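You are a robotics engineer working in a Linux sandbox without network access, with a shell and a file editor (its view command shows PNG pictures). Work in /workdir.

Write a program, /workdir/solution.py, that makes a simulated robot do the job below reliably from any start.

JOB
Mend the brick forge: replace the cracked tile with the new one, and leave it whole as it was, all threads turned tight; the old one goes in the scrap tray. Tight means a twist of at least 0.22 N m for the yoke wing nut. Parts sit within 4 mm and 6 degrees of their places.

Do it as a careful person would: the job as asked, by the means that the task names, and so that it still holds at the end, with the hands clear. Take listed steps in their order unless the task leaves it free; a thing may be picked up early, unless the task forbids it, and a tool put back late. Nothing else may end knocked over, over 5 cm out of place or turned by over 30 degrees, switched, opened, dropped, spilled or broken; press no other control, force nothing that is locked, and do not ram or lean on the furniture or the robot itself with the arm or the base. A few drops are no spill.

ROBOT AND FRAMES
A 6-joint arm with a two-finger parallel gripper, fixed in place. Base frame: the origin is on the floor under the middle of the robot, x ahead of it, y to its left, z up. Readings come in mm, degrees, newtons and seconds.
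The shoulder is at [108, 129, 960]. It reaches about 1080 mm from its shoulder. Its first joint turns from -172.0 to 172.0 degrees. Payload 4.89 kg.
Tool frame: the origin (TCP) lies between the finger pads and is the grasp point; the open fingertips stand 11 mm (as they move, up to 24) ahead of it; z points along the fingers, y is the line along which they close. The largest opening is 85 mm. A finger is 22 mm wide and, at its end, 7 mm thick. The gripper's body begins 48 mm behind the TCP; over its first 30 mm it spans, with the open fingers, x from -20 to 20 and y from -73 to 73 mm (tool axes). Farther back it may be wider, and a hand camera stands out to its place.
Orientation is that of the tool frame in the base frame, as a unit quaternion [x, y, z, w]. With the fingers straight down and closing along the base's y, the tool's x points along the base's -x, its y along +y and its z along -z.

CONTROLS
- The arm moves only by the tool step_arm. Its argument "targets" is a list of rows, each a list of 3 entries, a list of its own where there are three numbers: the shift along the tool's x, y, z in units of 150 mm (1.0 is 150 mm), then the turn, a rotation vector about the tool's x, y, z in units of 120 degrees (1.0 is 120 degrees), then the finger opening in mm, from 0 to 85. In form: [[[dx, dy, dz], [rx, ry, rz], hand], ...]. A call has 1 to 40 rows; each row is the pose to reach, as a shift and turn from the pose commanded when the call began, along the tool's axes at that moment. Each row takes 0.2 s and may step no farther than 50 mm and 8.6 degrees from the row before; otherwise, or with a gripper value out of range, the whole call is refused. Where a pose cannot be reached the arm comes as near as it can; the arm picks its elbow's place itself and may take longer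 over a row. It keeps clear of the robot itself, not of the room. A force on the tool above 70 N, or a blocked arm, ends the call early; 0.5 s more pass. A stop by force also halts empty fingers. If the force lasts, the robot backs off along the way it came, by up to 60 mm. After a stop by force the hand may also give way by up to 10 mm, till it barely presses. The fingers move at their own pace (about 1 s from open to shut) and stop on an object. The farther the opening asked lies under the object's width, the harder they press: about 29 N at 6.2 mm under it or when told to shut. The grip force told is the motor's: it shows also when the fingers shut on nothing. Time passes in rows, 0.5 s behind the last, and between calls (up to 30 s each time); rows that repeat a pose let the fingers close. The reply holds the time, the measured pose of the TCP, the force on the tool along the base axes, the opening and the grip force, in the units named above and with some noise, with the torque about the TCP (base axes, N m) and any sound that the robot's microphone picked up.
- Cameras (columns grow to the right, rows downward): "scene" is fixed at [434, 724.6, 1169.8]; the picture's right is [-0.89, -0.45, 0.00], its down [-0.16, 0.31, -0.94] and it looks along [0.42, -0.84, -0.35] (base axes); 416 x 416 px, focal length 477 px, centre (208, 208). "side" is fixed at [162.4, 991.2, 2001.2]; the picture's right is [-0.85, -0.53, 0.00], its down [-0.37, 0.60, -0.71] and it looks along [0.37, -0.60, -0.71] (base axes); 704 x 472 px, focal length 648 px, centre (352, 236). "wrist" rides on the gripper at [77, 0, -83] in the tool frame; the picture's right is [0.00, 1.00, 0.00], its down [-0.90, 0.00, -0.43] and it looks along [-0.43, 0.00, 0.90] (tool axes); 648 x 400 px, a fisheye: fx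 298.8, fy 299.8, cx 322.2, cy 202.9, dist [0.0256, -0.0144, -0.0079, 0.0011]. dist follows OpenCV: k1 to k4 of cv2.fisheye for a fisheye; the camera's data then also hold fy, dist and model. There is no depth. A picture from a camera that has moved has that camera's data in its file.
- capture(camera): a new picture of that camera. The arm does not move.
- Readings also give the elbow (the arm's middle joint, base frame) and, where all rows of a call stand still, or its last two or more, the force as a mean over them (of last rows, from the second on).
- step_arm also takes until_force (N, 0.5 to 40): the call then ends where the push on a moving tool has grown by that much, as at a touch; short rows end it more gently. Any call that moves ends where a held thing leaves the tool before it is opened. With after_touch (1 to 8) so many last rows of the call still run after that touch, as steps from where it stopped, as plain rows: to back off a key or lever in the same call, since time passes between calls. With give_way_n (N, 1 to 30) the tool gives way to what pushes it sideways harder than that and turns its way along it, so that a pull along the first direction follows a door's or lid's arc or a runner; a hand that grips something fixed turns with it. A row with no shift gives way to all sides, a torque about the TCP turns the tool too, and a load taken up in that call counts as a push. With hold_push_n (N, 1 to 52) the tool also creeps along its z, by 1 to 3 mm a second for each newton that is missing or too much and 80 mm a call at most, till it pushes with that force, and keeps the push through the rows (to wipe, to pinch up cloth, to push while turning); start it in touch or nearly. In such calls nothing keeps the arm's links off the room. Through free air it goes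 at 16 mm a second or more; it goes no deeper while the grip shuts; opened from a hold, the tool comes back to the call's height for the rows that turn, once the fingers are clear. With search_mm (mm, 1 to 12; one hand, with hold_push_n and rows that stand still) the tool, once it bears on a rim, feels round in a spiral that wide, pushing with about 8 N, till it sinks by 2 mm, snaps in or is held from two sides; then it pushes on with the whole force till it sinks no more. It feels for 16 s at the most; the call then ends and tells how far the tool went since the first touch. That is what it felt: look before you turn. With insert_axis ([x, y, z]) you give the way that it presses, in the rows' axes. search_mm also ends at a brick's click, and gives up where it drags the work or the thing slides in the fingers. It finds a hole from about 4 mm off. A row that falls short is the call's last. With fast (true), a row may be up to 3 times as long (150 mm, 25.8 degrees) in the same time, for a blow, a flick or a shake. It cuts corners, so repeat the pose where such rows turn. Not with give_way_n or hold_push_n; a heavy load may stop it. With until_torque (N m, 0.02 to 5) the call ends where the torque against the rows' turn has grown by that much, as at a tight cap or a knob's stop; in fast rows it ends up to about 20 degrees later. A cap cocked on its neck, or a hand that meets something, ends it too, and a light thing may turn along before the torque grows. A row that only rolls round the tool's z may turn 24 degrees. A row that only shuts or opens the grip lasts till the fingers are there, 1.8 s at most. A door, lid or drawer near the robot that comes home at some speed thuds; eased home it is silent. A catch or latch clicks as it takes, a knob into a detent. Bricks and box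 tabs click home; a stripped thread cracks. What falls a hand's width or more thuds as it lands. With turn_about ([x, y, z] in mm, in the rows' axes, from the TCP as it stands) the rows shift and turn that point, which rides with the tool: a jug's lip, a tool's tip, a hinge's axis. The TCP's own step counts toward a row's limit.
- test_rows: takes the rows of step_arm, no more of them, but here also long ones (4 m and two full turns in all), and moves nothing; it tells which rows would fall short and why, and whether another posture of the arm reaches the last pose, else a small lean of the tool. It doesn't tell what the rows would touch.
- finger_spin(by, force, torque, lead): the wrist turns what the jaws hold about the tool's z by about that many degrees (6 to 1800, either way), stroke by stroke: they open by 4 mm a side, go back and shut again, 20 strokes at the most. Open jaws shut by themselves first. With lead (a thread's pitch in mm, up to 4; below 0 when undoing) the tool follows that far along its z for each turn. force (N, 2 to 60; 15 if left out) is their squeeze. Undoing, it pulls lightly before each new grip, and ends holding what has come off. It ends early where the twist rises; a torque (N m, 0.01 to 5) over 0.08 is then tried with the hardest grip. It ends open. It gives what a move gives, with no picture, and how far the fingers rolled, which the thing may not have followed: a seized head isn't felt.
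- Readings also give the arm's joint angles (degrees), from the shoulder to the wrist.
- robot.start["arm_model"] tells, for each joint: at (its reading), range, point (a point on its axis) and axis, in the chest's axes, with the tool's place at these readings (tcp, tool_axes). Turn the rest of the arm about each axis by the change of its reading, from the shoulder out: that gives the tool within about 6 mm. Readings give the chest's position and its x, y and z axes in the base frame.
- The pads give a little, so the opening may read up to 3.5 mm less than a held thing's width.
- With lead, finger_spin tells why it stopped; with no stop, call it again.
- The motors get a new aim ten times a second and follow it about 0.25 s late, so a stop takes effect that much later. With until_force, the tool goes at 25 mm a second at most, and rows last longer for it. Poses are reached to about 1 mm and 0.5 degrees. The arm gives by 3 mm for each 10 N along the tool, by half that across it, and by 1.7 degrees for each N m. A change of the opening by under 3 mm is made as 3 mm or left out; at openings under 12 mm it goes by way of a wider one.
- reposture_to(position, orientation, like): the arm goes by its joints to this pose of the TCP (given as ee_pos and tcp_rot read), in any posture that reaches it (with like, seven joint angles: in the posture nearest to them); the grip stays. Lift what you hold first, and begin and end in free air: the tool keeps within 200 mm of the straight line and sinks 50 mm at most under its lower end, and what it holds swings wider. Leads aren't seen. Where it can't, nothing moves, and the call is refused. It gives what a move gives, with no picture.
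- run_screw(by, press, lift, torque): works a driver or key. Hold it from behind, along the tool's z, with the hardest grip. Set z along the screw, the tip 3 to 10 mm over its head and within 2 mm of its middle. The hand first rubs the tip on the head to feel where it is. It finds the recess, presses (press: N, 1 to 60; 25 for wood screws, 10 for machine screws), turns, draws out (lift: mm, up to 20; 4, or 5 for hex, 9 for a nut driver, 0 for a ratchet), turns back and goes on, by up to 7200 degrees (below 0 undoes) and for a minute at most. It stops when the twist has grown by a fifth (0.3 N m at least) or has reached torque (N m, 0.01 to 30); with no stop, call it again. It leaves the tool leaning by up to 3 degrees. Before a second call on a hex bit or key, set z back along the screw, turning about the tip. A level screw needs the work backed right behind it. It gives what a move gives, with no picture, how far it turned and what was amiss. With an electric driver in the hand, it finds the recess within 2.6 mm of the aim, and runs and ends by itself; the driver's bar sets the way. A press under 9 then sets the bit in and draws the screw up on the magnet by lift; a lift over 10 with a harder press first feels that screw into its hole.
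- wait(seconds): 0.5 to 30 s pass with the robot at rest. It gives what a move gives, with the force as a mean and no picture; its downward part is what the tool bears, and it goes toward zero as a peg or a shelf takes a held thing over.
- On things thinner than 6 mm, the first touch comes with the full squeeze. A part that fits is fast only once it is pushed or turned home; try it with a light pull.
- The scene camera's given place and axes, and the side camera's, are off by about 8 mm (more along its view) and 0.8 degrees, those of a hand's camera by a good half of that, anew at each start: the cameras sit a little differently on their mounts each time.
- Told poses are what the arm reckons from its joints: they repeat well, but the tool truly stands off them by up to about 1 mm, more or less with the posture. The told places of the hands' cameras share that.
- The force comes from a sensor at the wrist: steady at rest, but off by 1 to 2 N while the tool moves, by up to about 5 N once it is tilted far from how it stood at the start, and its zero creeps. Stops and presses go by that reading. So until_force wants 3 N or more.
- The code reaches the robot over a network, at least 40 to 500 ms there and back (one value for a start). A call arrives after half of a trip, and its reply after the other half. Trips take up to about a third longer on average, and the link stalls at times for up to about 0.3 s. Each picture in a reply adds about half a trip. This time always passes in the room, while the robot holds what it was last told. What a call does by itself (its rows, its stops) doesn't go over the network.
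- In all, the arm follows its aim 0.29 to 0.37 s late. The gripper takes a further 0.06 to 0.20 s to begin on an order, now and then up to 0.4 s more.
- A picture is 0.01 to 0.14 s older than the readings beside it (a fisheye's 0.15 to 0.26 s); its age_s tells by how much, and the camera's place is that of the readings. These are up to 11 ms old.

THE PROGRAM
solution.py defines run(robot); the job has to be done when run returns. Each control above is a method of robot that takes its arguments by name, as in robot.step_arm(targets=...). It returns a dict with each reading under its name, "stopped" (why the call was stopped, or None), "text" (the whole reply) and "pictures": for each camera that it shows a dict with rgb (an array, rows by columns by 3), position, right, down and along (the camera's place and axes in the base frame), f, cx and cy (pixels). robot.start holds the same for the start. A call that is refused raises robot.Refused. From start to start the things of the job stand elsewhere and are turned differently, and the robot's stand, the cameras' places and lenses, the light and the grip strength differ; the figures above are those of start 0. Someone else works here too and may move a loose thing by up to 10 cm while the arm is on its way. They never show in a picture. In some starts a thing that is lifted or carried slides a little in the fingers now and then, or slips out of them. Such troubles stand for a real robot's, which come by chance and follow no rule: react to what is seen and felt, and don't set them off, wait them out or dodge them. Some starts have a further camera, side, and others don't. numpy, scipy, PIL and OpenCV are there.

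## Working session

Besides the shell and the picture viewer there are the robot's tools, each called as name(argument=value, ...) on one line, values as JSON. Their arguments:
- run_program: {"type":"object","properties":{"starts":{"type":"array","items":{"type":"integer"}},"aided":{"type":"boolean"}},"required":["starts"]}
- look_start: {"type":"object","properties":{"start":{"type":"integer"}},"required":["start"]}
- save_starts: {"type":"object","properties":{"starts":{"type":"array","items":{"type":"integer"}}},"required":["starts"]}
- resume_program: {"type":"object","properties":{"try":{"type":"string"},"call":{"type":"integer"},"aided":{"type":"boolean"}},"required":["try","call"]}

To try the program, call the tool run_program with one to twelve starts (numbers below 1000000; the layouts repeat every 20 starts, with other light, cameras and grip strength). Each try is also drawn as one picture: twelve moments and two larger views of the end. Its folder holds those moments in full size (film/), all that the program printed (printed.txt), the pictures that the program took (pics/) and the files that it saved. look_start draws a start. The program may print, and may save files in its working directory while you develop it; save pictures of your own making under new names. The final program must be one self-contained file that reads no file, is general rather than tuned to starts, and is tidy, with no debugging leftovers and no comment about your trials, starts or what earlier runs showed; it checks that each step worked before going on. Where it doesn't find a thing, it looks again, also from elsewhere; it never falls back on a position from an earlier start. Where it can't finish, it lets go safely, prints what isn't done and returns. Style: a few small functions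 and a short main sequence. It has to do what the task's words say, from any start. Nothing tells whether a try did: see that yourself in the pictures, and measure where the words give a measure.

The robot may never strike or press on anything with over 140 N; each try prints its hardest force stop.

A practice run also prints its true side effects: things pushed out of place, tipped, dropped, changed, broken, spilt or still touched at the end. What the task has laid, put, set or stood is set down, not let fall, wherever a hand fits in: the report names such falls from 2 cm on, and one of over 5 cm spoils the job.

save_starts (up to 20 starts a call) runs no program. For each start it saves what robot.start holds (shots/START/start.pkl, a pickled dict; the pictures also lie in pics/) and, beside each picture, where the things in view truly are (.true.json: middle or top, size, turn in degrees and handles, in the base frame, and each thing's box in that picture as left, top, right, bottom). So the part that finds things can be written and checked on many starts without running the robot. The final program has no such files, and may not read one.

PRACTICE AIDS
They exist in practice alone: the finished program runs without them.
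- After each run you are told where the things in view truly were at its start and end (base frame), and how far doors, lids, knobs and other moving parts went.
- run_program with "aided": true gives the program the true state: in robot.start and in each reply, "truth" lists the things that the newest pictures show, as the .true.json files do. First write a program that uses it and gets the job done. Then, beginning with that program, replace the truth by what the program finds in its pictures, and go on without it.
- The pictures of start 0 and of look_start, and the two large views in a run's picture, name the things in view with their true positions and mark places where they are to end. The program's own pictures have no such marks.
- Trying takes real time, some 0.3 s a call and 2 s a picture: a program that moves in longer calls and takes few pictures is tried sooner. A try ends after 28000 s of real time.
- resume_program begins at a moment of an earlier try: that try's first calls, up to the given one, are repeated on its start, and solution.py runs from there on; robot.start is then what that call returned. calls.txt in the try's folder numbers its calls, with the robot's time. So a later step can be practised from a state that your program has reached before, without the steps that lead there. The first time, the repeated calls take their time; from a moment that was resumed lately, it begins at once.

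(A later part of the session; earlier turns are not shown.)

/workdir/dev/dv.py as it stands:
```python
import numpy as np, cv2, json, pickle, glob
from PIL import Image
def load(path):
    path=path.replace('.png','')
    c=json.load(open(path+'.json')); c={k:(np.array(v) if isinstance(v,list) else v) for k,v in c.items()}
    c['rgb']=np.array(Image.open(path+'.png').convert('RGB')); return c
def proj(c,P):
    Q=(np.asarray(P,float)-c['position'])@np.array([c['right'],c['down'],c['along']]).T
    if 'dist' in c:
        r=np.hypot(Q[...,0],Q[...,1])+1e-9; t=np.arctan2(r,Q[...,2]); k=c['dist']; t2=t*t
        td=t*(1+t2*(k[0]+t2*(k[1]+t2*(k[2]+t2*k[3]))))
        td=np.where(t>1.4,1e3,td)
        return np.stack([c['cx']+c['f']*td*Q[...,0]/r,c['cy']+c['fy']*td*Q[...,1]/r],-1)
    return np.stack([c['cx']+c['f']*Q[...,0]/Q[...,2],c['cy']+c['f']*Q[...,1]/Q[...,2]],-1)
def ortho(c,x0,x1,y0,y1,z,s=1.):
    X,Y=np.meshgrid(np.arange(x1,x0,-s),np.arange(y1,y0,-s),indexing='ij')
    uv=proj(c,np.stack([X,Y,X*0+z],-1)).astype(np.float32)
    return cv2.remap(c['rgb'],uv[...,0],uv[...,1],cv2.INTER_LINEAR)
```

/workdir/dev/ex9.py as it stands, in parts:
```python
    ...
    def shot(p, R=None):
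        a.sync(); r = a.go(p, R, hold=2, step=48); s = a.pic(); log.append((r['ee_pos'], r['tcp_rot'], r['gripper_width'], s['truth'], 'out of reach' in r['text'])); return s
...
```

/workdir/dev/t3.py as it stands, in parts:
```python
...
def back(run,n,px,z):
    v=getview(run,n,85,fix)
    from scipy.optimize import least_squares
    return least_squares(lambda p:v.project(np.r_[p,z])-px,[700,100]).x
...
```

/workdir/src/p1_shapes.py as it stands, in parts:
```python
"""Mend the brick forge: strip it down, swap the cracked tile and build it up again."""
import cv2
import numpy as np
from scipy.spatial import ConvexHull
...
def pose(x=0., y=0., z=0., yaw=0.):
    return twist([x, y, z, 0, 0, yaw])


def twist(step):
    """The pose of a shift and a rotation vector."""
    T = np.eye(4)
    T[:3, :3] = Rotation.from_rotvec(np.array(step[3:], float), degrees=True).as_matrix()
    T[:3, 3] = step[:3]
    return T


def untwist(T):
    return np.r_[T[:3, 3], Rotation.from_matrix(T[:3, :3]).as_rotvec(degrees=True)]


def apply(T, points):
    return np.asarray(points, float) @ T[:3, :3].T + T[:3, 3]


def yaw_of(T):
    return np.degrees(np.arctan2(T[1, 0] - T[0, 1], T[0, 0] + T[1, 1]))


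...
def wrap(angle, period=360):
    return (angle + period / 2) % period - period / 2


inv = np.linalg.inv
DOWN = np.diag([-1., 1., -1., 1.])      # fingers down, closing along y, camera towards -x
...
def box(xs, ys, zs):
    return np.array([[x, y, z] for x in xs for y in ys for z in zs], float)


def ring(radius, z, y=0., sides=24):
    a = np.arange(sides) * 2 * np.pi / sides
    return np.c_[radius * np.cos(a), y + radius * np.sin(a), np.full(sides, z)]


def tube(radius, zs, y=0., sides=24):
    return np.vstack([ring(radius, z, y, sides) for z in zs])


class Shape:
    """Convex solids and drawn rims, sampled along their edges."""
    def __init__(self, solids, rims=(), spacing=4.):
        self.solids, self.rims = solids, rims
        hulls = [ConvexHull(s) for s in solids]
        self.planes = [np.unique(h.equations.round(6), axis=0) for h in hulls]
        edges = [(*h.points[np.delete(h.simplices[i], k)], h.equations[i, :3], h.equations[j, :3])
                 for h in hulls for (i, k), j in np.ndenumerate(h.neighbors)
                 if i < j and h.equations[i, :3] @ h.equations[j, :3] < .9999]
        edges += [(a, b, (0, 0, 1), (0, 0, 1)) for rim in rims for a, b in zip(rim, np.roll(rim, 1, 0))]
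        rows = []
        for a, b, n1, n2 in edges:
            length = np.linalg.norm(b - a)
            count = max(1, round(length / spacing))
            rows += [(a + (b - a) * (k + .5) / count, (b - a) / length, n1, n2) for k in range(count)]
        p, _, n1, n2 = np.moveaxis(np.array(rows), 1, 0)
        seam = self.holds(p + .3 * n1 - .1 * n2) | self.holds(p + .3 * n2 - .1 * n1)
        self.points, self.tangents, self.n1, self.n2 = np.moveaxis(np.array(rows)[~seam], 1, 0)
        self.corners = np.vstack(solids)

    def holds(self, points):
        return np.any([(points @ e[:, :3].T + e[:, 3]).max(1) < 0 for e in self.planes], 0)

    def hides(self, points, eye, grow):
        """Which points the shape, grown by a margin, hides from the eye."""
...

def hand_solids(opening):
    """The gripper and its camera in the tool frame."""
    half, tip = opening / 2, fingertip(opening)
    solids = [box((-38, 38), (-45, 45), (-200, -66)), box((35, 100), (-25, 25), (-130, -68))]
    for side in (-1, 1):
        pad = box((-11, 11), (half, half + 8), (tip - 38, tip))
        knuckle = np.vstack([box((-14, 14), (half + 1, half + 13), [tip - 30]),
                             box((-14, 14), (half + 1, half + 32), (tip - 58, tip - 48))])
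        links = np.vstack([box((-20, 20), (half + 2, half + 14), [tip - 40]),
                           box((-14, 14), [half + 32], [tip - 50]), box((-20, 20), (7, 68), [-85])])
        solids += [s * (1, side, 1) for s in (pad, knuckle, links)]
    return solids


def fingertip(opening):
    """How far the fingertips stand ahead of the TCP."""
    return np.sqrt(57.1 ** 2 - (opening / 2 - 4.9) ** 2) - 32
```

```bash
cd /workdir; mkdir -p dev/old; cp src/p1_shapes.py src/p2_view.py dev/old/; cd src
python3 - <<'E'
s=open('p1_shapes.py').read()
i=s.index('def hand_solids')
s=s[:i]+'''def fingertip(opening):
    """How far the fingertips stand ahead of the TCP."""
    return np.sqrt(57.1 ** 2 - (opening / 2 - 4.9) ** 2) - 32


@cache
def hand_shape(opening, whole=True):
    """The gripper in the tool frame; the whole hand includes the wrist and the camera."""
    half, tip = opening / 2, fingertip(opening)
    pad = box((-11, 11), (half, half + 7), (tip - 38, tip))
    finger = np.vstack([box((-8, 8), (half + 1, half + 11), [tip - 5]),
                        box((-14, 14), (half + 1, half + 16), [tip - 32])])
    links = np.vstack([box((-14, 14), (half + 3, half + 16), [tip - 32]), box((-14, 14), [half + 33], [tip - 43]),
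                       box((-20, 20), (half + 3, half + 14), [tip - 55]), box((-20, 20), (12, 70), [-80])])
    solids = [s * (1, side, 1) for s in (pad, finger, links) for side in (-1, 1)]
    solids.append(box((-30, 30), (-45, 45), (-90, -62)))
    if whole:
        solids += [tube(45, (-150, -75), sides=12), box((35, 100), (-25, 25), (-110, -66))]
    return Shape(solids, spacing=12)


PAD_SIDES = Shape([box((10.9, 11), (43.9 * s, 49 * s), (-27.1, 7.1)) for s in (-1, 1)], spacing=2)
WING = np.array([[x, y, z] for x in (-2, 2)
                 for y, z in [(7, 1), (14.5, 7), (19.5, 15), (19.5, 20), (17, 22), (12, 18), (7, 12)]])
TILE = Shape([box((-75, 75), (-29, 29), (0, 20))])
NUT = Shape([tube(8.5, (0, 12)), WING, WING * (1, -1, 1)], [ring(4.1, 12, sides=16)], spacing=1.5)
BACK = Shape([box((-14, 14), (-22, 22), (0, 58))], spacing=2.5)
ROOF = Shape([box((-75, 75), (-55, 55), (0, 24)), tube(15, (24, 60))], [ring(11, 60)])
TRAY = Shape([box((-100, 100), (-55, 55), (0, 30))])
YOKE = Shape([box((-23, 23), (-95, 95), (0, 5)), *[box((20 * s, 23 * s), (-55, 55), (0, 18)) for s in (-1, 1)]],
             [ring(5.5, 5, -80, 12), ring(5.5, 5, 80, 12), ring(16.5, 5)])
FRAME = Shape([box((-90, 90), (-95, 95), (20, 26)), box((-125, -82), (-40, 40), (42, 46)),
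               tube(4, (26, 156), -80, 12), tube(4, (26, 156), 80, 12)])
BURNER = Shape([tube(20, (140, 142)), np.vstack([ring(10, 104), tube(21, (124, 140))]), tube(3.5, (142, 162), sides=6),
                np.vstack([ring(8.5, 0), tube(10, (4, 104))]), tube(18.3, (52, 60), sides=6)], spacing=3)


def wall_shape(side):
    return Shape([box((-75, 75), (-16, 16), (21.5, 80)), box((-75, 75), (-9 * side, 16 * side), (0, 21.5))])


# Log ratios red/green and blue/green beyond the bench's, their tolerance, and the range of relative brightness.
GREEN, GREY, DARK = (0, 0, .06, .15, 3), (.1, .12, .08, .1, 4), (.12, .05, .08, .1, .8)
CREAM, TAN, BROWN = (.13, .02, .07, .6, 4), (.31, -.24, .12, .6, 4), (.33, -.14, .12, .15, 1)
BLUE, RED, BRASS = (-.15, .33, .16, .1, 2), (.95, -.04, .35, .05, 2), (.31, -.7, .25, .2, 3)


class Part:
    """A thing of the job. Its origin is the middle of its foot; its first solid bears its colour."""

    def __init__(self, name, shape, colour, seat=None, grip=None, width=0, opening=0, period=180):
        self.name, self.shape, self.colour, self.period = name, shape, colour, period
        self.seat = seat                                     # its pose in the forge's frame
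        self.grip = None if grip is None else grip @ DOWN    # the tool's pose in its own frame
        self.width, self.opening = width, opening            # of the fingers, holding it and before
        self.pose = None                                     # where it was last seen
        self.spot = None                                     # where it waits on the bench
        self.seated = False
'''
s=s.replace('import cv2\n','from functools import cache\n\nimport cv2\n',1)
s=s.replace('''        self.corners = np.vstack(solids)
''','''        self.corners = np.vstack(solids)
        self.radius = np.hypot(*self.corners[:, :2].T).max()
        self.height = self.corners[:, 2].max()
''')
open('p1_shapes.py','w').write(s)
E
cat > p2_view.py <<'E'


# ---------------------------------------------------------------- pictures

def sample(image, pixels):
    pixels = np.asarray(pixels, np.float32)
    return cv2.remap(image, pixels[..., 0], pixels[..., 1], cv2.INTER_LINEAR)


def grid(xs, ys, z):
    return np.stack([*np.meshgrid(xs, ys, indexing='ij'), np.full((len(xs), len(ys)), z)], -1)


def grown(image, cells):
    return cv2.dilate(image, cv2.getStructuringElement(cv2.MORPH_ELLIPSE, (2 * cells + 1,) * 2))


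class Camera:
    """The wrist camera's pose on the tool, and the bench's hue in its pictures."""

    def __init__(self, shot, tool):
        told = np.eye(4)
        told[:3, :3] = Rotation.from_matrix(np.c_[shot['right'], shot['down'], shot['along']]).as_matrix()
        told[:3, 3] = shot['position']
        self.mount = inv(tool) @ told
        self.tint = None

    def nudged(self, step):
        mount = twist([0, 0, 0, *step[3:]]) @ self.mount
        mount[:3, 3] = self.mount[:3, 3] + step[:3]
        return mount

    def balance(self, view):
        """Take the commonest green in a view for the bench's."""
        hues = view.hue[(view.rgb[..., 1] > 60) & (view.hue.sum(2) < -.1)]
        counts, reds, blues = np.histogram2d(*hues.T, bins=60, range=[(-.4, .2)] * 2)
        i, j = np.unravel_index(cv2.GaussianBlur(counts, (0, 0), 1.5).argmax(), counts.shape)
        self.tint = np.array([reds[i], blues[j]]) + .005


class View:
    """One picture of the wrist camera, with the pose of the tool that took it."""

    def __init__(self, camera, shot, tool, opening):
        self.camera, self.shot, self.tool = camera, shot, tool
        self.hand = hand_shape(round(np.clip(opening, 0, 85)), False)
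        self.rgb = cv2.GaussianBlur(np.asarray(shot['rgb'], np.float32), (0, 0), .6)
        logs = np.log(cv2.GaussianBlur(self.rgb, (0, 0), 1) + 4)
        self.hue = logs[..., ::2] - logs[..., 1:2]

    @property
    def eye(self):
        return apply(self.tool, self.camera.mount[:3, 3])

    def project(self, points):
        s, q = self.shot, apply(inv(self.tool @ self.camera.mount), points)
        radius = np.hypot(q[..., 0], q[..., 1]) + 1e-9
        angle = np.minimum(np.arctan2(radius, q[..., 2]), 1.5)
        scale = angle * np.polyval([*s['dist'][::-1], 1], angle ** 2) / radius
        return q[..., :2] * scale[..., None] * (s['f'], s['fy']) + (s['cx'], s['cy'])

    def sees(self, points, screens):
        """Which points lie inside the picture, behind neither the hand nor the screens (shape, pose)."""
        half = np.array(self.rgb.shape[1::-1]) / 2
        off = self.project(points) - half
        seen = (abs(off[..., 1]) < half[1] - 5) & (np.hypot(off[..., 0], off[..., 1]) < half[0] - 6)
        for shape, T in screens:
            grow = 1.5 if shape is self.hand else -.25
            seen[seen] = ~shape.hides(apply(inv(T), points[seen]), apply(inv(T), self.eye), grow)
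        return seen

    def likeness(self, colour):
        """For each pixel, from 0 to 1, how well it has the colour."""
        red, blue, tolerance, darkest, brightest = colour
        hue, green = self.hue - self.camera.tint, self.rgb[..., 1]
        bench = green[(np.linalg.norm(hue, axis=2) < .04) & (green > 30)]
        brightness = green / (np.median(bench) if len(bench) > 2000 else 100)
        miss = np.linalg.norm(hue - (red, blue), axis=2) / tolerance
        return np.float32(((brightness > darkest) & (brightness < brightest)) / (1 + miss ** 4))

    def outline(self, shape, T, screens):
        """The shape's edge samples in sight: points, tangents and whether they are its silhouette."""
        sight = apply(inv(T), self.eye) - shape.points
        front1, front2 = (sight * shape.n1).sum(1) > 0, (sight * shape.n2).sum(1) > 0
        bend = (shape.n1 * shape.n2).sum(1)
        keep = (front1 != front2) | (front1 & ((bend < .6) | (bend == 1)))
        hand = [] if shape is PAD_SIDES else [(self.hand, self.tool)]
        keep[keep] = self.sees(apply(T, shape.points[keep]), [(shape, T), *hand, *screens])
        return shape.points[keep], shape.tangents[keep], ((front1 != front2) | (bend == 1))[keep]

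    def edges(self, points, tangents, window, slide):
        """The picture's edge near each sample: pixel, normal, miss and contrast. All may slide together."""
        pixels = self.project(points)
        along = self.project(points + tangents) - pixels
        along /= np.linalg.norm(along, axis=1, keepdims=True) + 1e-9
        normal, each = along[:, ::-1] * (1, -1), np.arange(len(points))
        steps = np.arange(-2 * window - slide - 1.5, 2 * window + slide + 1.6, .5)
        line = pixels[:, None] + normal[:, None] * steps[:, None]
        colours = sum(sample(self.rgb, line + k * along[:, None]) for k in (-1, 0, 1)) / 3
        slope = np.linalg.norm(colours[:, 2:] - colours[:, :-2], axis=2) / np.sqrt(colours[:, 1:-1].mean(2) + 10)
        low, mid, high, steps = slope[:, :-2], slope[:, 1:-1], slope[:, 2:], steps[2:-2]
        shifts = np.mgrid[-slide:slide + 1, -slide:slide + 1].reshape(2, -1)
        shifts = shifts[:, np.hypot(*shifts) <= slide]
        gains = cv2.GaussianBlur(np.minimum(mid, 1.5), (9, 1), 0)
        gains = gains[each[:, None], np.rint(2 * (normal @ shifts - steps[0])).astype(int)].sum(0)
        centre = normal @ shifts[:, (gains * (1 - .1 * np.hypot(*shifts) / (slide + 1))).argmax()]
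        peaks = np.where((mid >= low) & (mid >= high), mid, 0)
        best = each, (peaks * np.exp(-.5 * ((steps - centre[:, None]) / window) ** 2)).argmax(1)
        shift = steps[best[1]] + .25 * np.clip((high - low) / (2 * mid - low - high + 1e-6), -1, 1)[best]
        return pixels + normal * shift[:, None], normal, shift - centre, peaks[best]


def fit(views, shape, screens, model, slack, slide=0):
    """Lay a shape's edges on those in the views. model(q, view) is its pose, slack the spread of q.

    Returns q and the share of the silhouette that lies on an edge."""
    q, share = np.zeros(len(slack)), 0
    for window, reach in [(4, slide), (3, slide // 2), (2, slide // 4), (1.5, 0), (1, 0), (1, 0)][0 if slide else 2:]:
        matches, hits = [], []
        for view in views:
            T = model(q, view)
            points, tangents, silhouette = view.outline(shape, T, screens)
            if silhouette.sum() >= 12:
                pixels, normal, miss, contrast = view.edges(apply(T, points), tangents @ T[:3, :3].T, window, reach)
                weight = np.minimum(contrast / 1.2, 1) / np.hypot(1, 2 * miss / window) * 15 / np.sqrt(len(miss) + 20)
                matches.append((view, points, pixels, normal * weight[:, None]))
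                hits += list(((abs(miss) < 1) & (contrast > .45))[silhouette])
        if not matches:
            return q, 0

        def misses(q):
            return np.concatenate([q / slack] + [((view.project(apply(model(q, view), points)) - pixels) * pull).sum(1)
                                                 for view, points, pixels, pull in matches])
        now = misses(q)
        slopes = np.transpose([misses(q + step) - now for step in 1e-3 * np.eye(len(q))]) / 1e-3
        q, share = q - np.linalg.lstsq(slopes, now, rcond=None)[0], np.mean(hits)
    return q, share


RESTING, FREE = np.array([5, 5, .2, .03, .03, 5]), np.array([5, 5, 3, 2, 2, 5])


def refine(view, part, guess, screens, slack=RESTING, slide=6):
    """The part's pose near a guess, and from 0 to 1 how well edges and colour bear it out."""
    q, share = fit([view], part.shape, screens, lambda q, _: guess @ twist(q), slack, slide)
    T = guess @ twist(q)
    return T, min(share, 1.3 * coloured(view, part, T, screens))


def coloured(view, part, T, screens):
    """The share of the part's face in sight that has its colour."""
    solid = part.shape.solids[0]
    top = solid[solid[:, 2] == solid[:, 2].max()]
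    inner = np.random.default_rng(0).dirichlet(np.full(len(top), 2 / len(top)), 200) @ top
    points = apply(T, inner)
    points = points[view.sees(points, [(part.shape, T), (view.hand, view.tool), *screens])]
    return sample(view.likeness(part.colour), view.project(points)[None]).mean() if len(points) > 15 else 1


def candidates(view, part, around, radius, screens, count=3):
    """Poses at the height of a given one, and within a radius of it, where a patch has the part's colour and form."""
    solid, cell = part.shape.solids[0], 2.5 if part.shape.radius > 40 else 1.25
    solids = [solid] if part.shape is not NUT else part.shape.solids
    top, pad = around[2, 3] + solid[:, 2].max(), int((part.shape.radius + 30) / cell)
    steps = cell * np.arange(-pad - int(radius / cell), pad + int(radius / cell) + 1)
    plane = grid(around[0, 3] + steps, around[1, 3] + steps, top)
    picture = 2 * sample(view.likeness(part.colour), view.project(plane)) - 1
    picture[~view.sees(plane, [(view.hand, view.tool), *screens])] = 0
    yaws, scores = yaw_of(around) + np.arange(-90, min(part.period, 180) - 90, 6), []
    for yaw in yaws:
        patch = np.zeros((2 * pad + 1,) * 2, np.uint8)
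        for corners in solids:
            rays = apply(pose(*around[:3, 3], yaw), corners) - view.eye
            spots = (view.eye + rays * (top - view.eye[2]) / rays[:, 2:] - around[:3, 3])[:, 1::-1] / cell + pad
            cv2.fillConvexPoly(patch, cv2.convexHull(np.int32(np.rint(spots))), 1)
        border = grown(patch, 4) - patch
        scores.append(cv2.matchTemplate(picture, np.float32(patch / patch.sum() - border / border.sum()), cv2.TM_CCORR))
    best, turn, found = np.max(scores, 0), np.argmax(scores, 0), []
    while len(found) < count and best.max() > .5:
        i, j = np.unravel_index(best.argmax(), best.shape)
        found.append(pose(*plane[i + pad, j + pad, :2], around[2, 3], yaws[turn[i, j]]))
        cv2.circle(best, (int(j), int(i)), 10, 0, -1)
    return found


def search(view, part, around, radius, screens):
    """The likeliest pose of a part that stands within a radius of a given pose, and its score."""
    guesses = [closer for rough in candidates(view, part, around, radius, screens)
               for closer in candidates(view, part, rough, 20, screens, 1)]
    found = [refine(view, part, guess, screens) for guess in guesses]
    T, score = max(found, key=lambda f: f[1], default=(around, 0))
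    turn = yaw_of(T) - yaw_of(around)
    return T @ pose(yaw=wrap(turn, min(part.period, 180)) - turn), score
E
cd ../dev; cat > lab.py <<'E'
import sys, json, glob, pickle, os, time
import numpy as np, cv2
from PIL import Image
for f in sorted(glob.glob('/workdir/src/p[0-9]*.py')): exec(compile(open(f).read(), f, 'exec'))
from dv import load
np.set_printoptions(precision=2,suppress=True,linewidth=220)
def toT(p,q):
    T=np.eye(4); T[:3,:3]=Rotation.from_quat(q).as_matrix(); T[:3,3]=p; return T
def survey_views(s):
    d=pickle.load(open(f'/workdir/shots/{s}/start.pkl','rb'))
    cam=Camera(d['pictures']['wrist'],toT(d['ee_pos'],d['tcp_rot']))
    log=pickle.load(open(f'/workdir/runs/011_start{s}/log.pkl','rb'))
    fs=sorted(glob.glob(f'/workdir/runs/011_start{s}/pics/*wrist.png'))[1:]
    views=[View(cam,load(f),toT(l[0],l[1]),l[2]) for l,f in zip(log,fs)]
    cam.balance(views[0])
    return cam,views,{t['name']:t for t in log[0][3]}
def draw(v,items,scale=3,crop=None,gain=1.,hand=False):
    im=np.clip(np.asarray(v.shot['rgb'],float)*gain,0,255).astype(np.uint8)
    im=cv2.resize(im,None,fx=scale,fy=scale,interpolation=cv2.INTER_CUBIC); allp=[]
    for i,(s,T) in enumerate(items):
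        p,t,sil=v.outline(s,T,[o for j,o in enumerate(items) if j!=i])
        if not len(p): continue
        px=v.project(apply(T,p)); allp.append(px)
        for q,b in zip(px,sil):
            cv2.circle(im,tuple(np.round((q+.5)*scale-.5).astype(int)),1 if scale>1.6 else 0,(255,0,255) if b else (0,255,255),-1)
    if hand:
        for s in v.hand.solids:
            h=Shape([s],spacing=2); px=v.project(apply(v.tool,h.points))
            for q in px: cv2.circle(im,tuple(np.round((q+.5)*scale-.5).astype(int)),0,(255,255,0),-1)
    if crop is True and allp:
        a=np.vstack(allp); crop=(*(a.min(0)-15).clip(0),*(a.max(0)+15))
    if crop is not None and crop is not True:
        x0,y0,x1,y1=[int(c*scale) for c in crop]; im=im[y0:y1,x0:x1]
    return im
def tile(ims,nc,path='/tmp/a.png'):
    h=max(i.shape[0] for i in ims); w=max(i.shape[1] for i in ims); W=np.zeros((h*((len(ims)+nc-1)//nc),w*nc,3),np.uint8)
    for k,i in enumerate(ims): W[h*(k//nc):h*(k//nc)+i.shape[0],w*(k%nc):w*(k%nc)+i.shape[1]]=i
    Image.fromarray(W).save(path)
STARTS=[0,1,2,3,4,5,7,10,12,13,14,19]
E
cat > t8.py <<'E'
from lab import *
cal=pickle.load(open('cal011b.pkl','rb'))
yoke=Part('yoke',YOKE,BLUE); tl=Part('tile',TILE,TAN); tray=Part('tray',TRAY,RED)
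for s in STARTS:
    cam,views,T=survey_views(s); t0=time.time()
    c=np.array(T['roof brick']['centre']); out=f'{s:2d} tint{cam.tint}'
    res=[search(views[0],yoke,pose(750,60,z),300,[]) for z in (810,840,870,900,930)]
    P,sc=max(res,key=lambda r:r[1]); out+=f' yoke {np.array([r[1] for r in res])} {P[:2,3]-c[:2]} {wrap(yaw_of(P)-T["roof brick"]["yaw"]-90,180):.1f} t{time.time()-t0:.1f}'
    cam.mount=cal[s][0]
    for v in (views[0],views[5]):
        P,sc=search(v,tl,pose(*c[:2],740),400,[]); out+=f' | tile {sc:.2f} {P[:2,3]-T["new tile"]["centre"][:2]} {wrap(yaw_of(P)-T["new tile"]["yaw"]-90,180):.1f}'
    for v in (views[0],views[1]):
        P,sc=search(v,tray,pose(*c[:2],740),400,[]); out+=f' | tray {sc:.2f} {P[:2,3]-T["scrap tray"]["top"][:2]} {yaw_of(P):.1f}'
    print(out,flush=True)
E
time python3 t8.py
```

```text
 0 tint[-0.13 -0.13] yoke [0.59 0.57 0.82 0.54 0.44] [4.8  1.65] 0.5 t1.9 | tile 0.81 [-0.74  0.29] -0.1 | tile 1.00 [-0.66  0.19] -0.2 | tray 0.53 [ 1.66 -1.72] -0.1 | tray 0.27 [ 2.56 -1.42] -0.2
 1 tint[-0.07 -0.14] yoke [0.62 0.72 0.73 0.61 0.55] [-4.34  3.14] -0.6 t1.9 | tile 1.00 [-0.91  0.64] -0.4 | tile 0.97 [-0.2   0.45] -0.3 | tray 0.77 [ 1.94 -0.33] 0.5 | tray 0.33 [ 3.32 -1.77] 0.0
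 2 tint[-0.03 -0.13] yoke [0.55 0.58 0.75 0.45 0.48] [ 6.37 -0.39] 0.3 t1.9 | tile 0.87 [-0.18  1.14] 0.2 | tile 1.00 [0.22 0.65] -0.0 | tray 0.55 [ 1.12 -0.37] 0.6 | tray 0.66 [1.82 0.2 ] 0.3
 3 tint[-0.08 -0.18] yoke [0.59 0.63 0.84 0.58 0.55] [1.45 0.  ] -0.4 t1.9 | tile 0.84 [-1.   0.4] -0.2 | tile 0.99 [-0.73  0.54] -0.3 | tray 0.66 [ 1.13 -0.65] 0.0 | tray 0.52 [2.42 0.24] -0.2
 4 tint[-0.08 -0.18] yoke [0.55 0.66 0.76 0.57 0.55] [ -2.82 -13.84] -0.9 t2.0 | tile 0.97 [-0.65  0.21] 0.3 | tile 0.89 [-0.72 -0.06] 0.1 | tray 0.59 [ 1.49 -1.27] 0.3 | tray 0.48 [ 2.25 -2.07] 0.6Traceback (most recent call last):
  File "/workdir/dev/t8.py", line 13, in <module>
    P,sc=search(v,tray,pose(*c[:2],740),400,[]); out+=f' | tray {sc:.2f} {P[:2,3]-T["scrap tray"]["top"][:2]} {yaw_of(P):.1f}'
                                                                                  ~~~~~~~~~~~~~~~^^^^^^^
KeyError: 'top'

real	0m22.969s
user	0m40.482s
sys	0m0.464s
```

```bash
cd /workdir/dev; cat > t9.py <<'E'
from lab import *
cal=pickle.load(open('cal011b.pkl','rb')); ims=[]
for s in (0,1,2):
    cam,views,T=survey_views(s); cam.mount=cal[s][0]; print(T['scrap tray'])
    P=pose(*T['scrap tray']['top'][:2],740)
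    ims+=[draw(views[i],[(TRAY,P)],3,True,1.5) for i in (1,0)]
tile(ims,6)
for s in STARTS:
    log=pickle.load(open(f'/workdir/runs/011_start{s}/log.pkl','rb'))
    print(s,[{k:v for k,v in t.items() if k!='box'} for t in log[0][3] if 'tray' in t['name']])
E
python3 t9.py
```

```text
{'name': 'scrap tray', 'top': [810.0, -185.0, 744.0], 'size': [100.0, 190.0], 'yaw': -90.0}
{'name': 'scrap tray', 'top': [860.0, -185.0, 744.0], 'size': [100.0, 190.0], 'yaw': -90.0}
{'name': 'scrap tray', 'top': [810.0, -235.0, 744.0], 'size': [100.0, 190.0], 'yaw': -90.0}
0 [{'name': 'scrap tray', 'top': [810.0, -185.0, 744.0], 'size': [100.0, 190.0], 'yaw': -90.0}]
1 [{'name': 'scrap tray', 'top': [860.0, -185.0, 744.0], 'size': [100.0, 190.0], 'yaw': -90.0}]
2 [{'name': 'scrap tray', 'top': [810.0, -235.0, 744.0], 'size': [100.0, 190.0], 'yaw': -90.0}]
3 [{'name': 'scrap tray', 'top': [810.0, -285.0, 744.0], 'size': [100.0, 190.0], 'yaw': -90.0}]
4 [{'name': 'scrap tray', 'top': [760.0, -185.0, 744.0], 'size': [100.0, 190.0], 'yaw': -90.0}]
5 [{'name': 'scrap tray', 'top': [710.0, -85.0, 744.0], 'size': [100.0, 190.0], 'yaw': -90.0}, {'name': 'scrap tray', 'centre': [710.0, -85.0, 755.0], 'size': [110.0, 200.0, 30.0], 'yaw': -90.0, 'tilt': 0, 'foot_top_z': [740.0, 770.0]}]
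7 [{'name': 'scrap tray', 'top': [660.0, -185.0, 744.0], 'size': [100.0, 190.0], 'yaw': -90.0}, {'name': 'scrap tray', 'centre': [660.0, -185.0, 755.0], 'size': [110.0, 200.0, 30.0], 'yaw': -90.0, 'tilt': 0, 'foot_top_z': [740.0, 770.0]}]
10 [{'name': 'scrap tray', 'top': [810.0, -285.0, 744.0], 'size': [100.0, 190.0], 'yaw': -90.0}]
12 [{'name': 'scrap tray', 'top': [810.0, -135.0, 744.0], 'size': [100.0, 190.0], 'yaw': -90.0}, {'name': 'scrap tray', 'centre': [810.0, -135.0, 755.0], 'size': [110.0, 200.0, 30.0], 'yaw': -90.0, 'tilt': 0, 'foot_top_z': [740.0, 770.0]}]
13 [{'name': 'scrap tray', 'top': [860.0, -185.0, 744.0], 'size': [100.0, 190.0], 'yaw': -90.0}]
14 [{'name': 'scrap tray', 'top': [710.0, -135.0, 744.0], 'size': [100.0, 190.0], 'yaw': -90.0}, {'name': 'scrap tray', 'centre': [710.0, -135.0, 755.0], 'size': [110.0, 200.0, 30.0], 'yaw': -90.0, 'tilt': 0, 'foot_top_z': [740.0, 770.0]}]
19 [{'name': 'scrap tray', 'top': [860.0, -285.0, 744.0], 'size': [100.0, 190.0], 'yaw': -90.0}]
```

View /tmp/a.png

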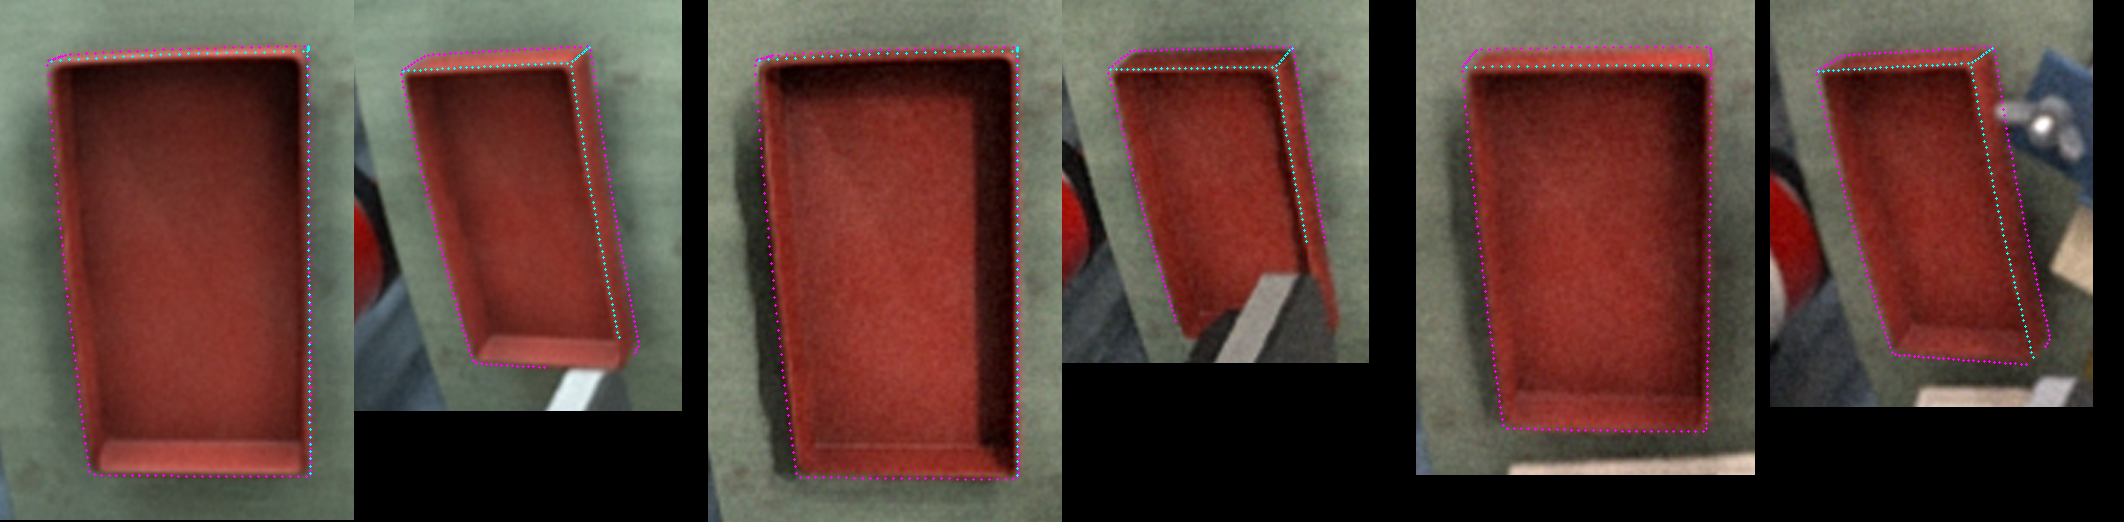

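```bash
cd /workdir/dev; cat > t9.py <<'E'
from lab import *
cal=pickle.load(open('cal011b.pkl','rb')); data=[]
for s in (0,1,2,3,4,10,13,19):
    cam,views,T=survey_views(s); cam.mount=cal[s][0]
    P=pose(*T['scrap tray']['top'][:2],740); data+=[(views[i],P) for i in (1,0,3)]
def mk(a,b,c,d,h):
    return Shape([np.vstack([box((-a,a),(-b,b),[0]),box((-c,c),(-d,d),[h])])])
def sc(p):
    S=mk(*p); tot=[]
    for v,P in data:
        pt,t,sil=v.outline(S,P,[])
        if sil.sum()<10: continue
        _,_,m,c=v.edges(apply(P,pt[sil]),t[sil],1.5,0); tot+=list(np.exp(-.5*(m/.7)**2)*(c>.45))
    return np.mean(tot)
p=np.array([98,53,99,54,30.])
for it in range(2):
  for k in range(5):
    st=np.array([-2,-1,-.5,0,.5,1,2]); r=[sc(p+np.eye(5)[k]*d) for d in st]; p[k]+=st[np.argmax(r)]
  print(p,max(r))
E
python3 t9.py
```

```text
[99.  53.5 98.  53.5 30. ] 0.7284252560299779
[99.  53.5 98.  53.5 30. ] 0.7284252560299779
```

```bash
cd /workdir/src; sed -i 's/TRAY = Shape(\[box((-100, 100), (-55, 55), (0, 30))\])/TRAY = Shape([box((-98.5, 98.5), (-53.5, 53.5), (0, 30))])/' p1_shapes.py
python3 - <<'E'
s=open('p1_shapes.py').read()
i=s.index('class Part:')
s=s[:i]+'''class Part:
    """A thing of the job. Its origin is the middle of its foot; its first solid bears its colour."""

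    def __init__(self, name, shape, colour, seat=None, entry=0, grip=None, width=0, opening=0, period=180):
        self.name, self.shape, self.colour, self.period = name, shape, colour, period
        self.seat, self.entry = seat, entry                  # its pose in the forge; how deep it goes in
        self.grip = None if grip is None else grip @ DOWN    # the tool's pose in its own frame
        self.width, self.opening = width, opening            # of the fingers, holding it and before
        self.pose = self.spot = None                         # where it is; its spot on the bench
        self.seated = False


def forge_parts():
    """The loose parts in building order. The forge's x runs from its mouth to its back."""
    return [Part('cracked tile', TILE, BROWN, pose(0, 0, 26), 20, pose(z=25), 58, 68),
            Part('left wall', wall_shape(1), CREAM, pose(0, 39.7, 26), 20, pose(-30, 0, 76), 32, 46, 360),
            Part('right wall', wall_shape(-1), CREAM, pose(0, -39.7, 26), 20, pose(-30, 0, 76), 32, 46, 360),
            Part('back brick', BACK, CREAM, pose(60.5, 0, 46), 60, pose(0, 0, 58, 90), 28, 44),
            Part('roof', ROOF, CREAM, pose(0, 0, 106), 0, pose(z=56), 30, 50),
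            Part('yoke', YOKE, BLUE, pose(0, 0, 130), 36, pose(0, 0, 25, 90), 46, 62),
            Part('left wing nut', NUT, GREY, pose(0, 80, 135), 21, pose(0, 0, 26, 90), 16.5, 32),
            Part('right wing nut', NUT, GREY, pose(0, -80, 135), 21, pose(0, 0, 26, 90), 16.5, 32),
            Part('burner', BURNER, BRASS, pose(0, 0, 114), 52, pose(z=131), 42, 70, 60)]
'''
s=s.replace('''def yaw_of(T):''','''def raised(T, height):
    return pose(z=height) @ T


def yaw_of(T):''')
open('p1_shapes.py','w').write(s)
E
cat > p3_arm.py <<'E'


# ---------------------------------------------------------------- the arm

class Trouble(Exception):
    """The job cannot go on."""


STILL = None                            # a step in which the arm stands
AXIS = np.array([60., 0.])              # where the first joint's axis stands


def overreach(T, shifts=np.zeros(2)):
    """How far a pose of the tool, shifted sideways, lies beyond the arm's reach."""
    wrist = apply(T, (0, 0, -242))
    reach = np.hypot(np.sqrt(817 ** 2 - (wrist[2] - 960) ** 2) + 100, 127)
    return np.linalg.norm(wrist[:2] + shifts - AXIS, axis=-1) - reach


def reachable(T):
    outward = (T[:2, 3] - AXIS) / np.linalg.norm(T[:2, 3] - AXIS)
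    return pose(*-outward * max(0, overreach(T) + 6)) @ T


def bearing(T):
    """The tool's yaw at this place with the last joint in the middle of its range."""
    x, y = T[:2, 3] - AXIS
    return np.degrees(np.arctan2(y, x) - np.arcsin(127 / np.hypot(x, y)))


def heading(T):
    return yaw_of(T @ DOWN)


def between(a, b, pace, roll):
    """Poses of the tool from a to b, never turning through the back."""
    ends = [np.r_[T[:3, 3], heading(T), untwist(pose(yaw=-heading(T)) @ T @ DOWN)[3:]] for T in (a, b)]
    change = ends[1] - ends[0]
    shift, lean = np.linalg.norm(change[:3]), np.linalg.norm(change[4:])
    count = int(np.ceil(max(shift / pace, (abs(change[3]) + lean) / (roll if shift + lean < 1e-4 else 8), 1) - 1e-6))
    return [pose(*v[:4]) @ twist([0, 0, 0, *v[4:]]) @ DOWN for v in np.linspace(*ends, count + 1)[1:]]


class Arm:
    def __init__(self, robot):
        self.robot, self.opening = robot, 85
        self.read(robot.start)
        self.aim = self.tool
        self.camera = Camera(robot.start['pictures']['wrist'], self.tool)

    def read(self, reply):
        self.reply, self.width = reply, reply['gripper_width']
        self.tool = pose(*reply['ee_pos'])
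        self.tool[:3, :3] = Rotation.from_quat(reply['tcp_rot']).as_matrix()

    def move(self, *steps, pace=42, roll=22.5, **stops):
        """Go through poses, finger openings and stills. False if the arm was stopped."""
        rows, here = [], self.aim
        for step in steps:
            if isinstance(step, np.ndarray):
                rows += [(reachable(T), self.opening) for T in between(here, step, pace, roll)]
                here = step
            else:
                self.opening = self.opening if step is STILL else step
                rows.append((rows[-1][0] if rows else here, self.opening))
        return all(self.send(rows[k:k + 40], **stops) for k in range(0, len(rows), 40))

    def send(self, rows, **stops):
        targets, last = [], np.zeros(3)
        for T, opening in rows:
            shift, turn = np.split(untwist(inv(self.aim) @ T), 2)
            last = turn * (1 - 360 / np.linalg.norm(turn)) if np.linalg.norm(turn - last) > 180 else turn
            targets.append([list(shift / 150), list(last / 120), float(opening)])
        self.read(self.robot.step_arm(targets=targets, **stops))
        done = not self.reply['stopped'] and 'out of reach' not in self.reply['text']
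        self.aim = rows[-1][0] if done and 'hold_push_n' not in stops else self.tool
        return done

    def ease(self, goal, force, tries=1):
        """Go slowly to a pose until something resists; further tries yield to what pushed sideways."""
        for _ in range(tries):
            before = self.tool[2, 3]
            if self.move(goal, pace=4, until_force=force):
                return True
            goal = pose(*self.aim[:2, 3], goal[2, 3]) @ pose(*-goal[:3, 3]) @ goal
            if abs(self.tool[2, 3] - before) < 1 or abs(self.tool[2, 3] - goal[2, 3]) < 4:
                break
        return False

    def look(self):
        reply = self.robot.capture(camera='wrist')
        self.read(reply)
        self.aim = self.aim @ twist(.3 * untwist(inv(self.aim) @ self.tool))
        return View(self.camera, reply['pictures']['wrist'], self.tool, self.width)
E
cat > p4_bench.py <<'E'


# ---------------------------------------------------------------- room on the bench

class Bench:
    """A map of the bench top round the forge."""
    CELL = 4

    def __init__(self, forge, views, parts):
        x, y, self.z = forge[:3, 3]
        self.ground = grid(x + np.arange(-400, 400, self.CELL), y + np.arange(-560, 560, self.CELL), self.z)
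        green = np.any([self.bare(view) & view.sees(self.ground, [(view.hand, view.tool)]) for view in views], 0)
        known = self.skyline([(p.shape, p.pose) for p in parts], 12) > self.z
        labels = cv2.connectedComponents(cv2.medianBlur(np.uint8(green | known), 5))[1]
        self.clear = labels == labels[self.cells(forge[:3, 3])]
        self.front = np.arange(len(labels))[:, None] < np.median(self.clear.argmax(0)[self.clear.any(0)]) + 1

    def bare(self, view):
        return sample(view.likeness(GREEN), view.project(self.ground)) > .5

    def cells(self, points):
        index = np.rint((points[..., :2] - self.ground[0, 0, :2]) / self.CELL).astype(int)
        return index[..., 0].clip(0, self.ground.shape[0] - 1), index[..., 1].clip(0, self.ground.shape[1] - 1)

    def skyline(self, bodies, margin):
        """For each cell the top of the bodies (shape, pose) within a margin."""
        tops = np.full(self.ground.shape[:2], self.z, np.float32)
        for corners in sorted((apply(T, s) for shape, T in bodies for s in shape.solids), key=lambda c: c[:, 2].max()):
            cv2.fillConvexPoly(tops, cv2.convexHull(np.int32(np.c_[self.cells(corners)[::-1]])), corners[:, 2].max())
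        return grown(tops, round(margin / self.CELL))

    def safe_height(self, points, poses, bodies):
        """The least height of the tool at which points that ride with it clear everything along the poses."""
        tops = np.maximum(self.skyline(bodies, 12), self.z + 105 * ~(self.clear | self.front))
        return max((tops[self.cells(apply(T, points))] - points @ T[2, :3]).max() for T in poses) + 18

    def spot(self, part, bodies, hands, near, margin):
        """The nearest free pose for a part where its hand, and those of the others, have room."""
        cells = round(margin / self.CELL)
        tops = self.skyline(bodies, margin)
        taken = (grown(np.uint8(~self.clear), cells) > 0) | (tops > self.z)
        tops[grown(np.uint8(~(self.clear | self.front)), 1) > 0] = np.inf
        tops[tops <= self.z] = -np.inf
        ceiling = np.full(tops.shape, 1e4, np.float32)
        np.minimum.at(ceiling, self.cells(hands), hands[:, 2])
        ceiling = -grown(-ceiling, max(cells, 2))
        body = np.vstack([part.shape.points[k::7] * (f, f, 1) for k, f in enumerate((1, 1, .7, .4, .1))] + [part.shape.corners])
        hand = apply(part.grip, hand_shape(part.opening).points[::2])
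        found = []
        for yaw in np.arange(-90, 91, 15):
            T = pose(0, 0, self.z, yaw - heading(part.grip))
            places = self.ground[::2, ::2][~taken[::2, ::2]] * (1, 1, 0)
            places = places[overreach(raised(T @ part.grip, 60), places[:, :2]) < -20]
            points = places[:, None] + apply(T, body)
            places = places[~(taken[self.cells(points)] | (ceiling[self.cells(points)] < points[..., 2] + 8)).any(1)]
            points = places[:, None] + apply(T, hand)
            places = places[(tops[self.cells(points)] < points[..., 2] - 8).all(1)]
            found += [(np.linalg.norm(p[:2] - near[:2]) + abs(yaw) / 4, pose(*p) @ T)
                      for p in sorted(places, key=lambda p: np.linalg.norm(p[:2] - near[:2]))[:1]]
        return min(found, key=lambda f: f[0], default=(0, None))[1]
E
cat > p5_shop.py <<'E'


# ---------------------------------------------------------------- finding things

SURE = .6                               # the score from which a thing counts as seen


class Shop:
    """All that is known about the work."""

    def __init__(self, robot):
        self.arm, self.bench, self.held, self.hold = Arm(robot), None, None, None
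        self.stack = forge_parts()
        self.old_tile, _, _, _, self.roof, self.yoke, *self.nuts, self.burner = self.stack
        self.new_tile = forge_parts()[0]
        self.new_tile.name, self.new_tile.colour = 'new tile', TAN
        self.frame, self.tray = Part('frame', FRAME, DARK, pose()), Part('scrap tray', TRAY, RED)
        self.parts = [self.frame, self.tray, self.new_tile, *self.stack]

    def bodies(self, *but):
        return [(p.shape, p.pose) for p in self.parts if p.pose is not None and p not in (self.held, *but)]

    def seat(self, part):
        base = self.roof if part is self.burner and self.roof.seated else self.frame
        return base.pose @ inv(base.seat) @ part.seat

    def shift(self, part, T):
        """Note a part's pose; what sits in the frame goes with the frame."""
        for rider in [p for p in self.parts if p.seated and part is self.frame]:
            rider.pose = T @ inv(part.pose) @ rider.pose
        part.pose = T


def find_forge(shop):
    """The forge's rough pose, by its blue yoke."""
    for y in (60, -200, 320):
        shop.arm.move(raised(shop.arm.aim, 1120 - shop.arm.aim[2, 3]), 85, pose(660, y, 1120) @ DOWN, STILL, STILL)
        view = shop.arm.look()
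        shop.arm.camera.balance(view)
        T, score = max((search(view, shop.yoke, pose(750, y, z), 260, []) for z in range(780, 961, 20)), key=lambda f: f[1])
        if score > SURE:
            return pose(*T[:2, 3], T[2, 3] - shop.yoke.seat[2, 3], wrap(yaw_of(T), 180)), view
    raise Trouble('the forge was not found')


def calibrate(shop, forge, views):
    """Fit the forge and the camera's mount to views from all round; the open pads give the mount's height."""
    camera = shop.arm.camera
    whole = Shape([apply(p.seat, s) for p in (shop.frame, shop.roof, shop.yoke) for s in p.shape.solids])
    for slide in (28, 16, 8, 4):
        def model(q, view):
            mount = camera.nudged([*q[6:8], 0, *q[8:]])
            return view.tool @ camera.mount @ inv(view.tool @ mount) @ forge @ twist(q[:6])
        screens = [(p.shape, forge @ p.seat) for p in shop.stack if p not in (shop.roof, shop.yoke)]
        q, score = fit(views, whole, screens, model, np.array([9, 9, 9, .01, .01, 5, 9, 9, 1, 1, 1]), slide)
        forge, camera.mount = forge @ twist(q[:6]), camera.nudged([*q[6:8], 0, *q[8:]])
    fits = [(z, *fit(views[:3], PAD_SIDES, [], lambda q, view: view.tool @ pose(*q + (0, 0, z)), np.array([.5, .5, 3])))
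            for z in range(-14, 15, 2)]
    z, q, pads = max(fits, key=lambda f: f[2])
    if min(score, pads) < SURE:
        raise Trouble('the camera could not be calibrated')
    camera.mount = raised(camera.mount, -z - q[2])
    return pose(*forge[:2, 3], forge[2, 3] + z + q[2], yaw_of(forge))


def survey(shop, views=None):
    forge, view = find_forge(shop)
    views = [view]
    for x, y, yaw in [(-60, -170, 0), (-30, 0, 80), (0, 0, 0), (-30, 0, -80), (-90, 200, 0)]:
        shop.arm.move(pose(*forge[:3, 3] + (x, y, 325), yaw) @ DOWN, STILL, STILL)
        views.append(shop.arm.look())
    take_stock(shop, calibrate(shop, forge, views), views)


def take_stock(shop, forge, views):
    """Place all parts, and map the bench."""
    shop.frame.pose = forge
    for part in shop.stack:
        if abs(heading(forge @ part.seat @ part.grip) - bearing(forge)) > 90 and part.period == 180:
            part.seat = part.seat @ pose(yaw=180)
        part.pose, part.seated = forge @ part.seat, True
    for part in (shop.tray, shop.new_tile):
        T, score = max((search(view, part, pose(*forge[:3, 3]), 420, shop.bodies()) for view in views[:2] + views[-1:]),
                       key=lambda f: f[1])
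        if score < SURE:
            raise Trouble(f'the {part.name} was not found')
        part.pose = T
    shop.bench = Bench(forge, views, [p for p in shop.parts])


def choose_spot(shop, part, margin):
    """Keep a spot on the bench for a part, clear of all that stands or is yet to stand there."""
    others = [(p, T) for p in shop.parts if p is not part for T in (p.pose, p.spot) if T is not None]
    others += [(p, shop.seat(p)) for p in shop.stack] + [(shop.old_tile, shop.tray.pose)]
    hands = np.vstack([apply(T @ p.grip, hand_shape(p.opening).points) for p, T in others if p.grip is not None])
    part.spot = shop.bench.spot(part, [(p.shape, T) for p, T in others], hands, shop.frame.pose[:3, 3], margin)
    return part.spot is not None


def plan_spots(shop):
    parts = sorted(shop.stack[1:], key=lambda p: -p.shape.radius - p.shape.height * (p is shop.burner))
    for margin in (24, 16, 12, 8):
        for part in parts:
            part.spot = None
        if all(choose_spot(shop, part, margin) for part in parts):
            return margin
    raise Trouble('there is no room for the parts on the bench')
E
cd ../dev; cat > t10.py <<'E'
from lab import *
class R: pass
ims=[]
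for s in [int(a) for a in sys.argv[1:]] or STARTS:
    cam,views,T=survey_views(s); r=R(); r.start=pickle.load(open(f'/workdir/shots/{s}/start.pkl','rb'))
    shop=Shop(r); shop.arm.camera=cam; t0=time.time(); it=iter(views)
    shop.arm.move=lambda *a,**k:True; shop.arm.look=lambda:next(it)
    forge,v=find_forge(shop); z0=forge[2,3]; t1=time.time()
    forge=calibrate(shop,forge,views[:6]); t2=time.time()
    take_stock(shop,forge,views[:6]); t3=time.time()
    try: m=plan_spots(shop)
    except Trouble: m=0
    t4=time.time()
    print(s,'z0',z0.round(),forge[:3,3]-[*T['roof brick']['centre'][:2],740],round(yaw_of(forge)-T['roof brick']['yaw']-90,2),cam.mount[:3,3],'tile',shop.new_tile.pose[:2,3]-T['new tile']['centre'][:2],'margin',m,np.diff([t0,t1,t2,t3,t4]),flush=True)
    b=shop.bench; im=np.zeros((*b.clear.shape,3),np.uint8); im[b.front[:,0]]=(40,40,70); im[b.clear]=(90,130,90)
    im[b.skyline(shop.bodies(),0)>b.z]=(160,160,160)
    for p in shop.stack:
        if p.spot is not None:
            im[b.skyline([(p.shape,p.spot)],0)>b.z]=(250,200,100); h=apply(p.spot@p.grip,hand_shape(p.opening).corners); h=h[h[:,2]<(p.spot@p.grip)[2,3]+30]; im[b.cells(h)]=(255,0,0)
    ims.append(cv2.resize(im[::-1,::-1][40:190,20:260],None,fx=2,fy=2,interpolation=cv2.INTER_NEAREST))
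    pickle.dump((cam.mount,forge),open(f'/tmp/cal{s}.pkl','wb'))
tile(ims,4)
E
time python3 t10.py
```

```text
0 z0 730.0 [ 0.24  0.15 -0.98] 0.21 [ 80.4   -0.05 -84.92] tile [-0.73  0.14] margin 8 [ 3.99  1.54  8.46 14.27]
1 z0 730.0 [-0.48  0.81 -0.24] -0.31 [ 78.32  -1.96 -85.77] tile [-1.12  0.73] margin 0 [3.95 1.5  8.44 0.02]
2 z0 730.0 [ 0.38  0.13 -0.85] 0.35 [ 82.45   0.41 -83.47] tile [-0.06  0.66] margin 0 [3.94 1.49 8.5  0.01]
3 z0 730.0 [ 0.04  0.38 -0.17] -0.39 [ 79.11  -1.64 -87.28] tile [-0.89  0.54] margin 0 [4.26 1.62 8.55 0.02]
4 z0 730.0 [ 0.61  0.21 -0.74] -0.11 [ 74.65  10.13 -84.27] tile [-0.69  1.96] margin 0 [3.92 1.53 8.61 0.02]
5 z0 730.0 [ 0.28  0.33 -0.95] -0.04 [ 71.26   0.31 -77.31] tile [-1.06  0.98] margin 0 [3.88 1.48 8.43 0.02]
7 z0 730.0 [-0.43 -0.5  -0.75] 0.03 [ 68.79   1.65 -83.32] tile [-1.18  3.19] margin 0 [4.   1.55 7.89 0.01]Traceback (most recent call last):
  File "/workdir/dev/t10.py", line 9, in <module>
    forge=calibrate(shop,forge,views[:6]); t2=time.time()
  File "/workdir/src/p5_shop.py", line 61, in calibrate
    raise Trouble('the camera could not be calibrated')
lab.Trouble: the camera could not be calibrated

real	1m58.583s
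user	3m28.534s
sys	0m4.108s
```

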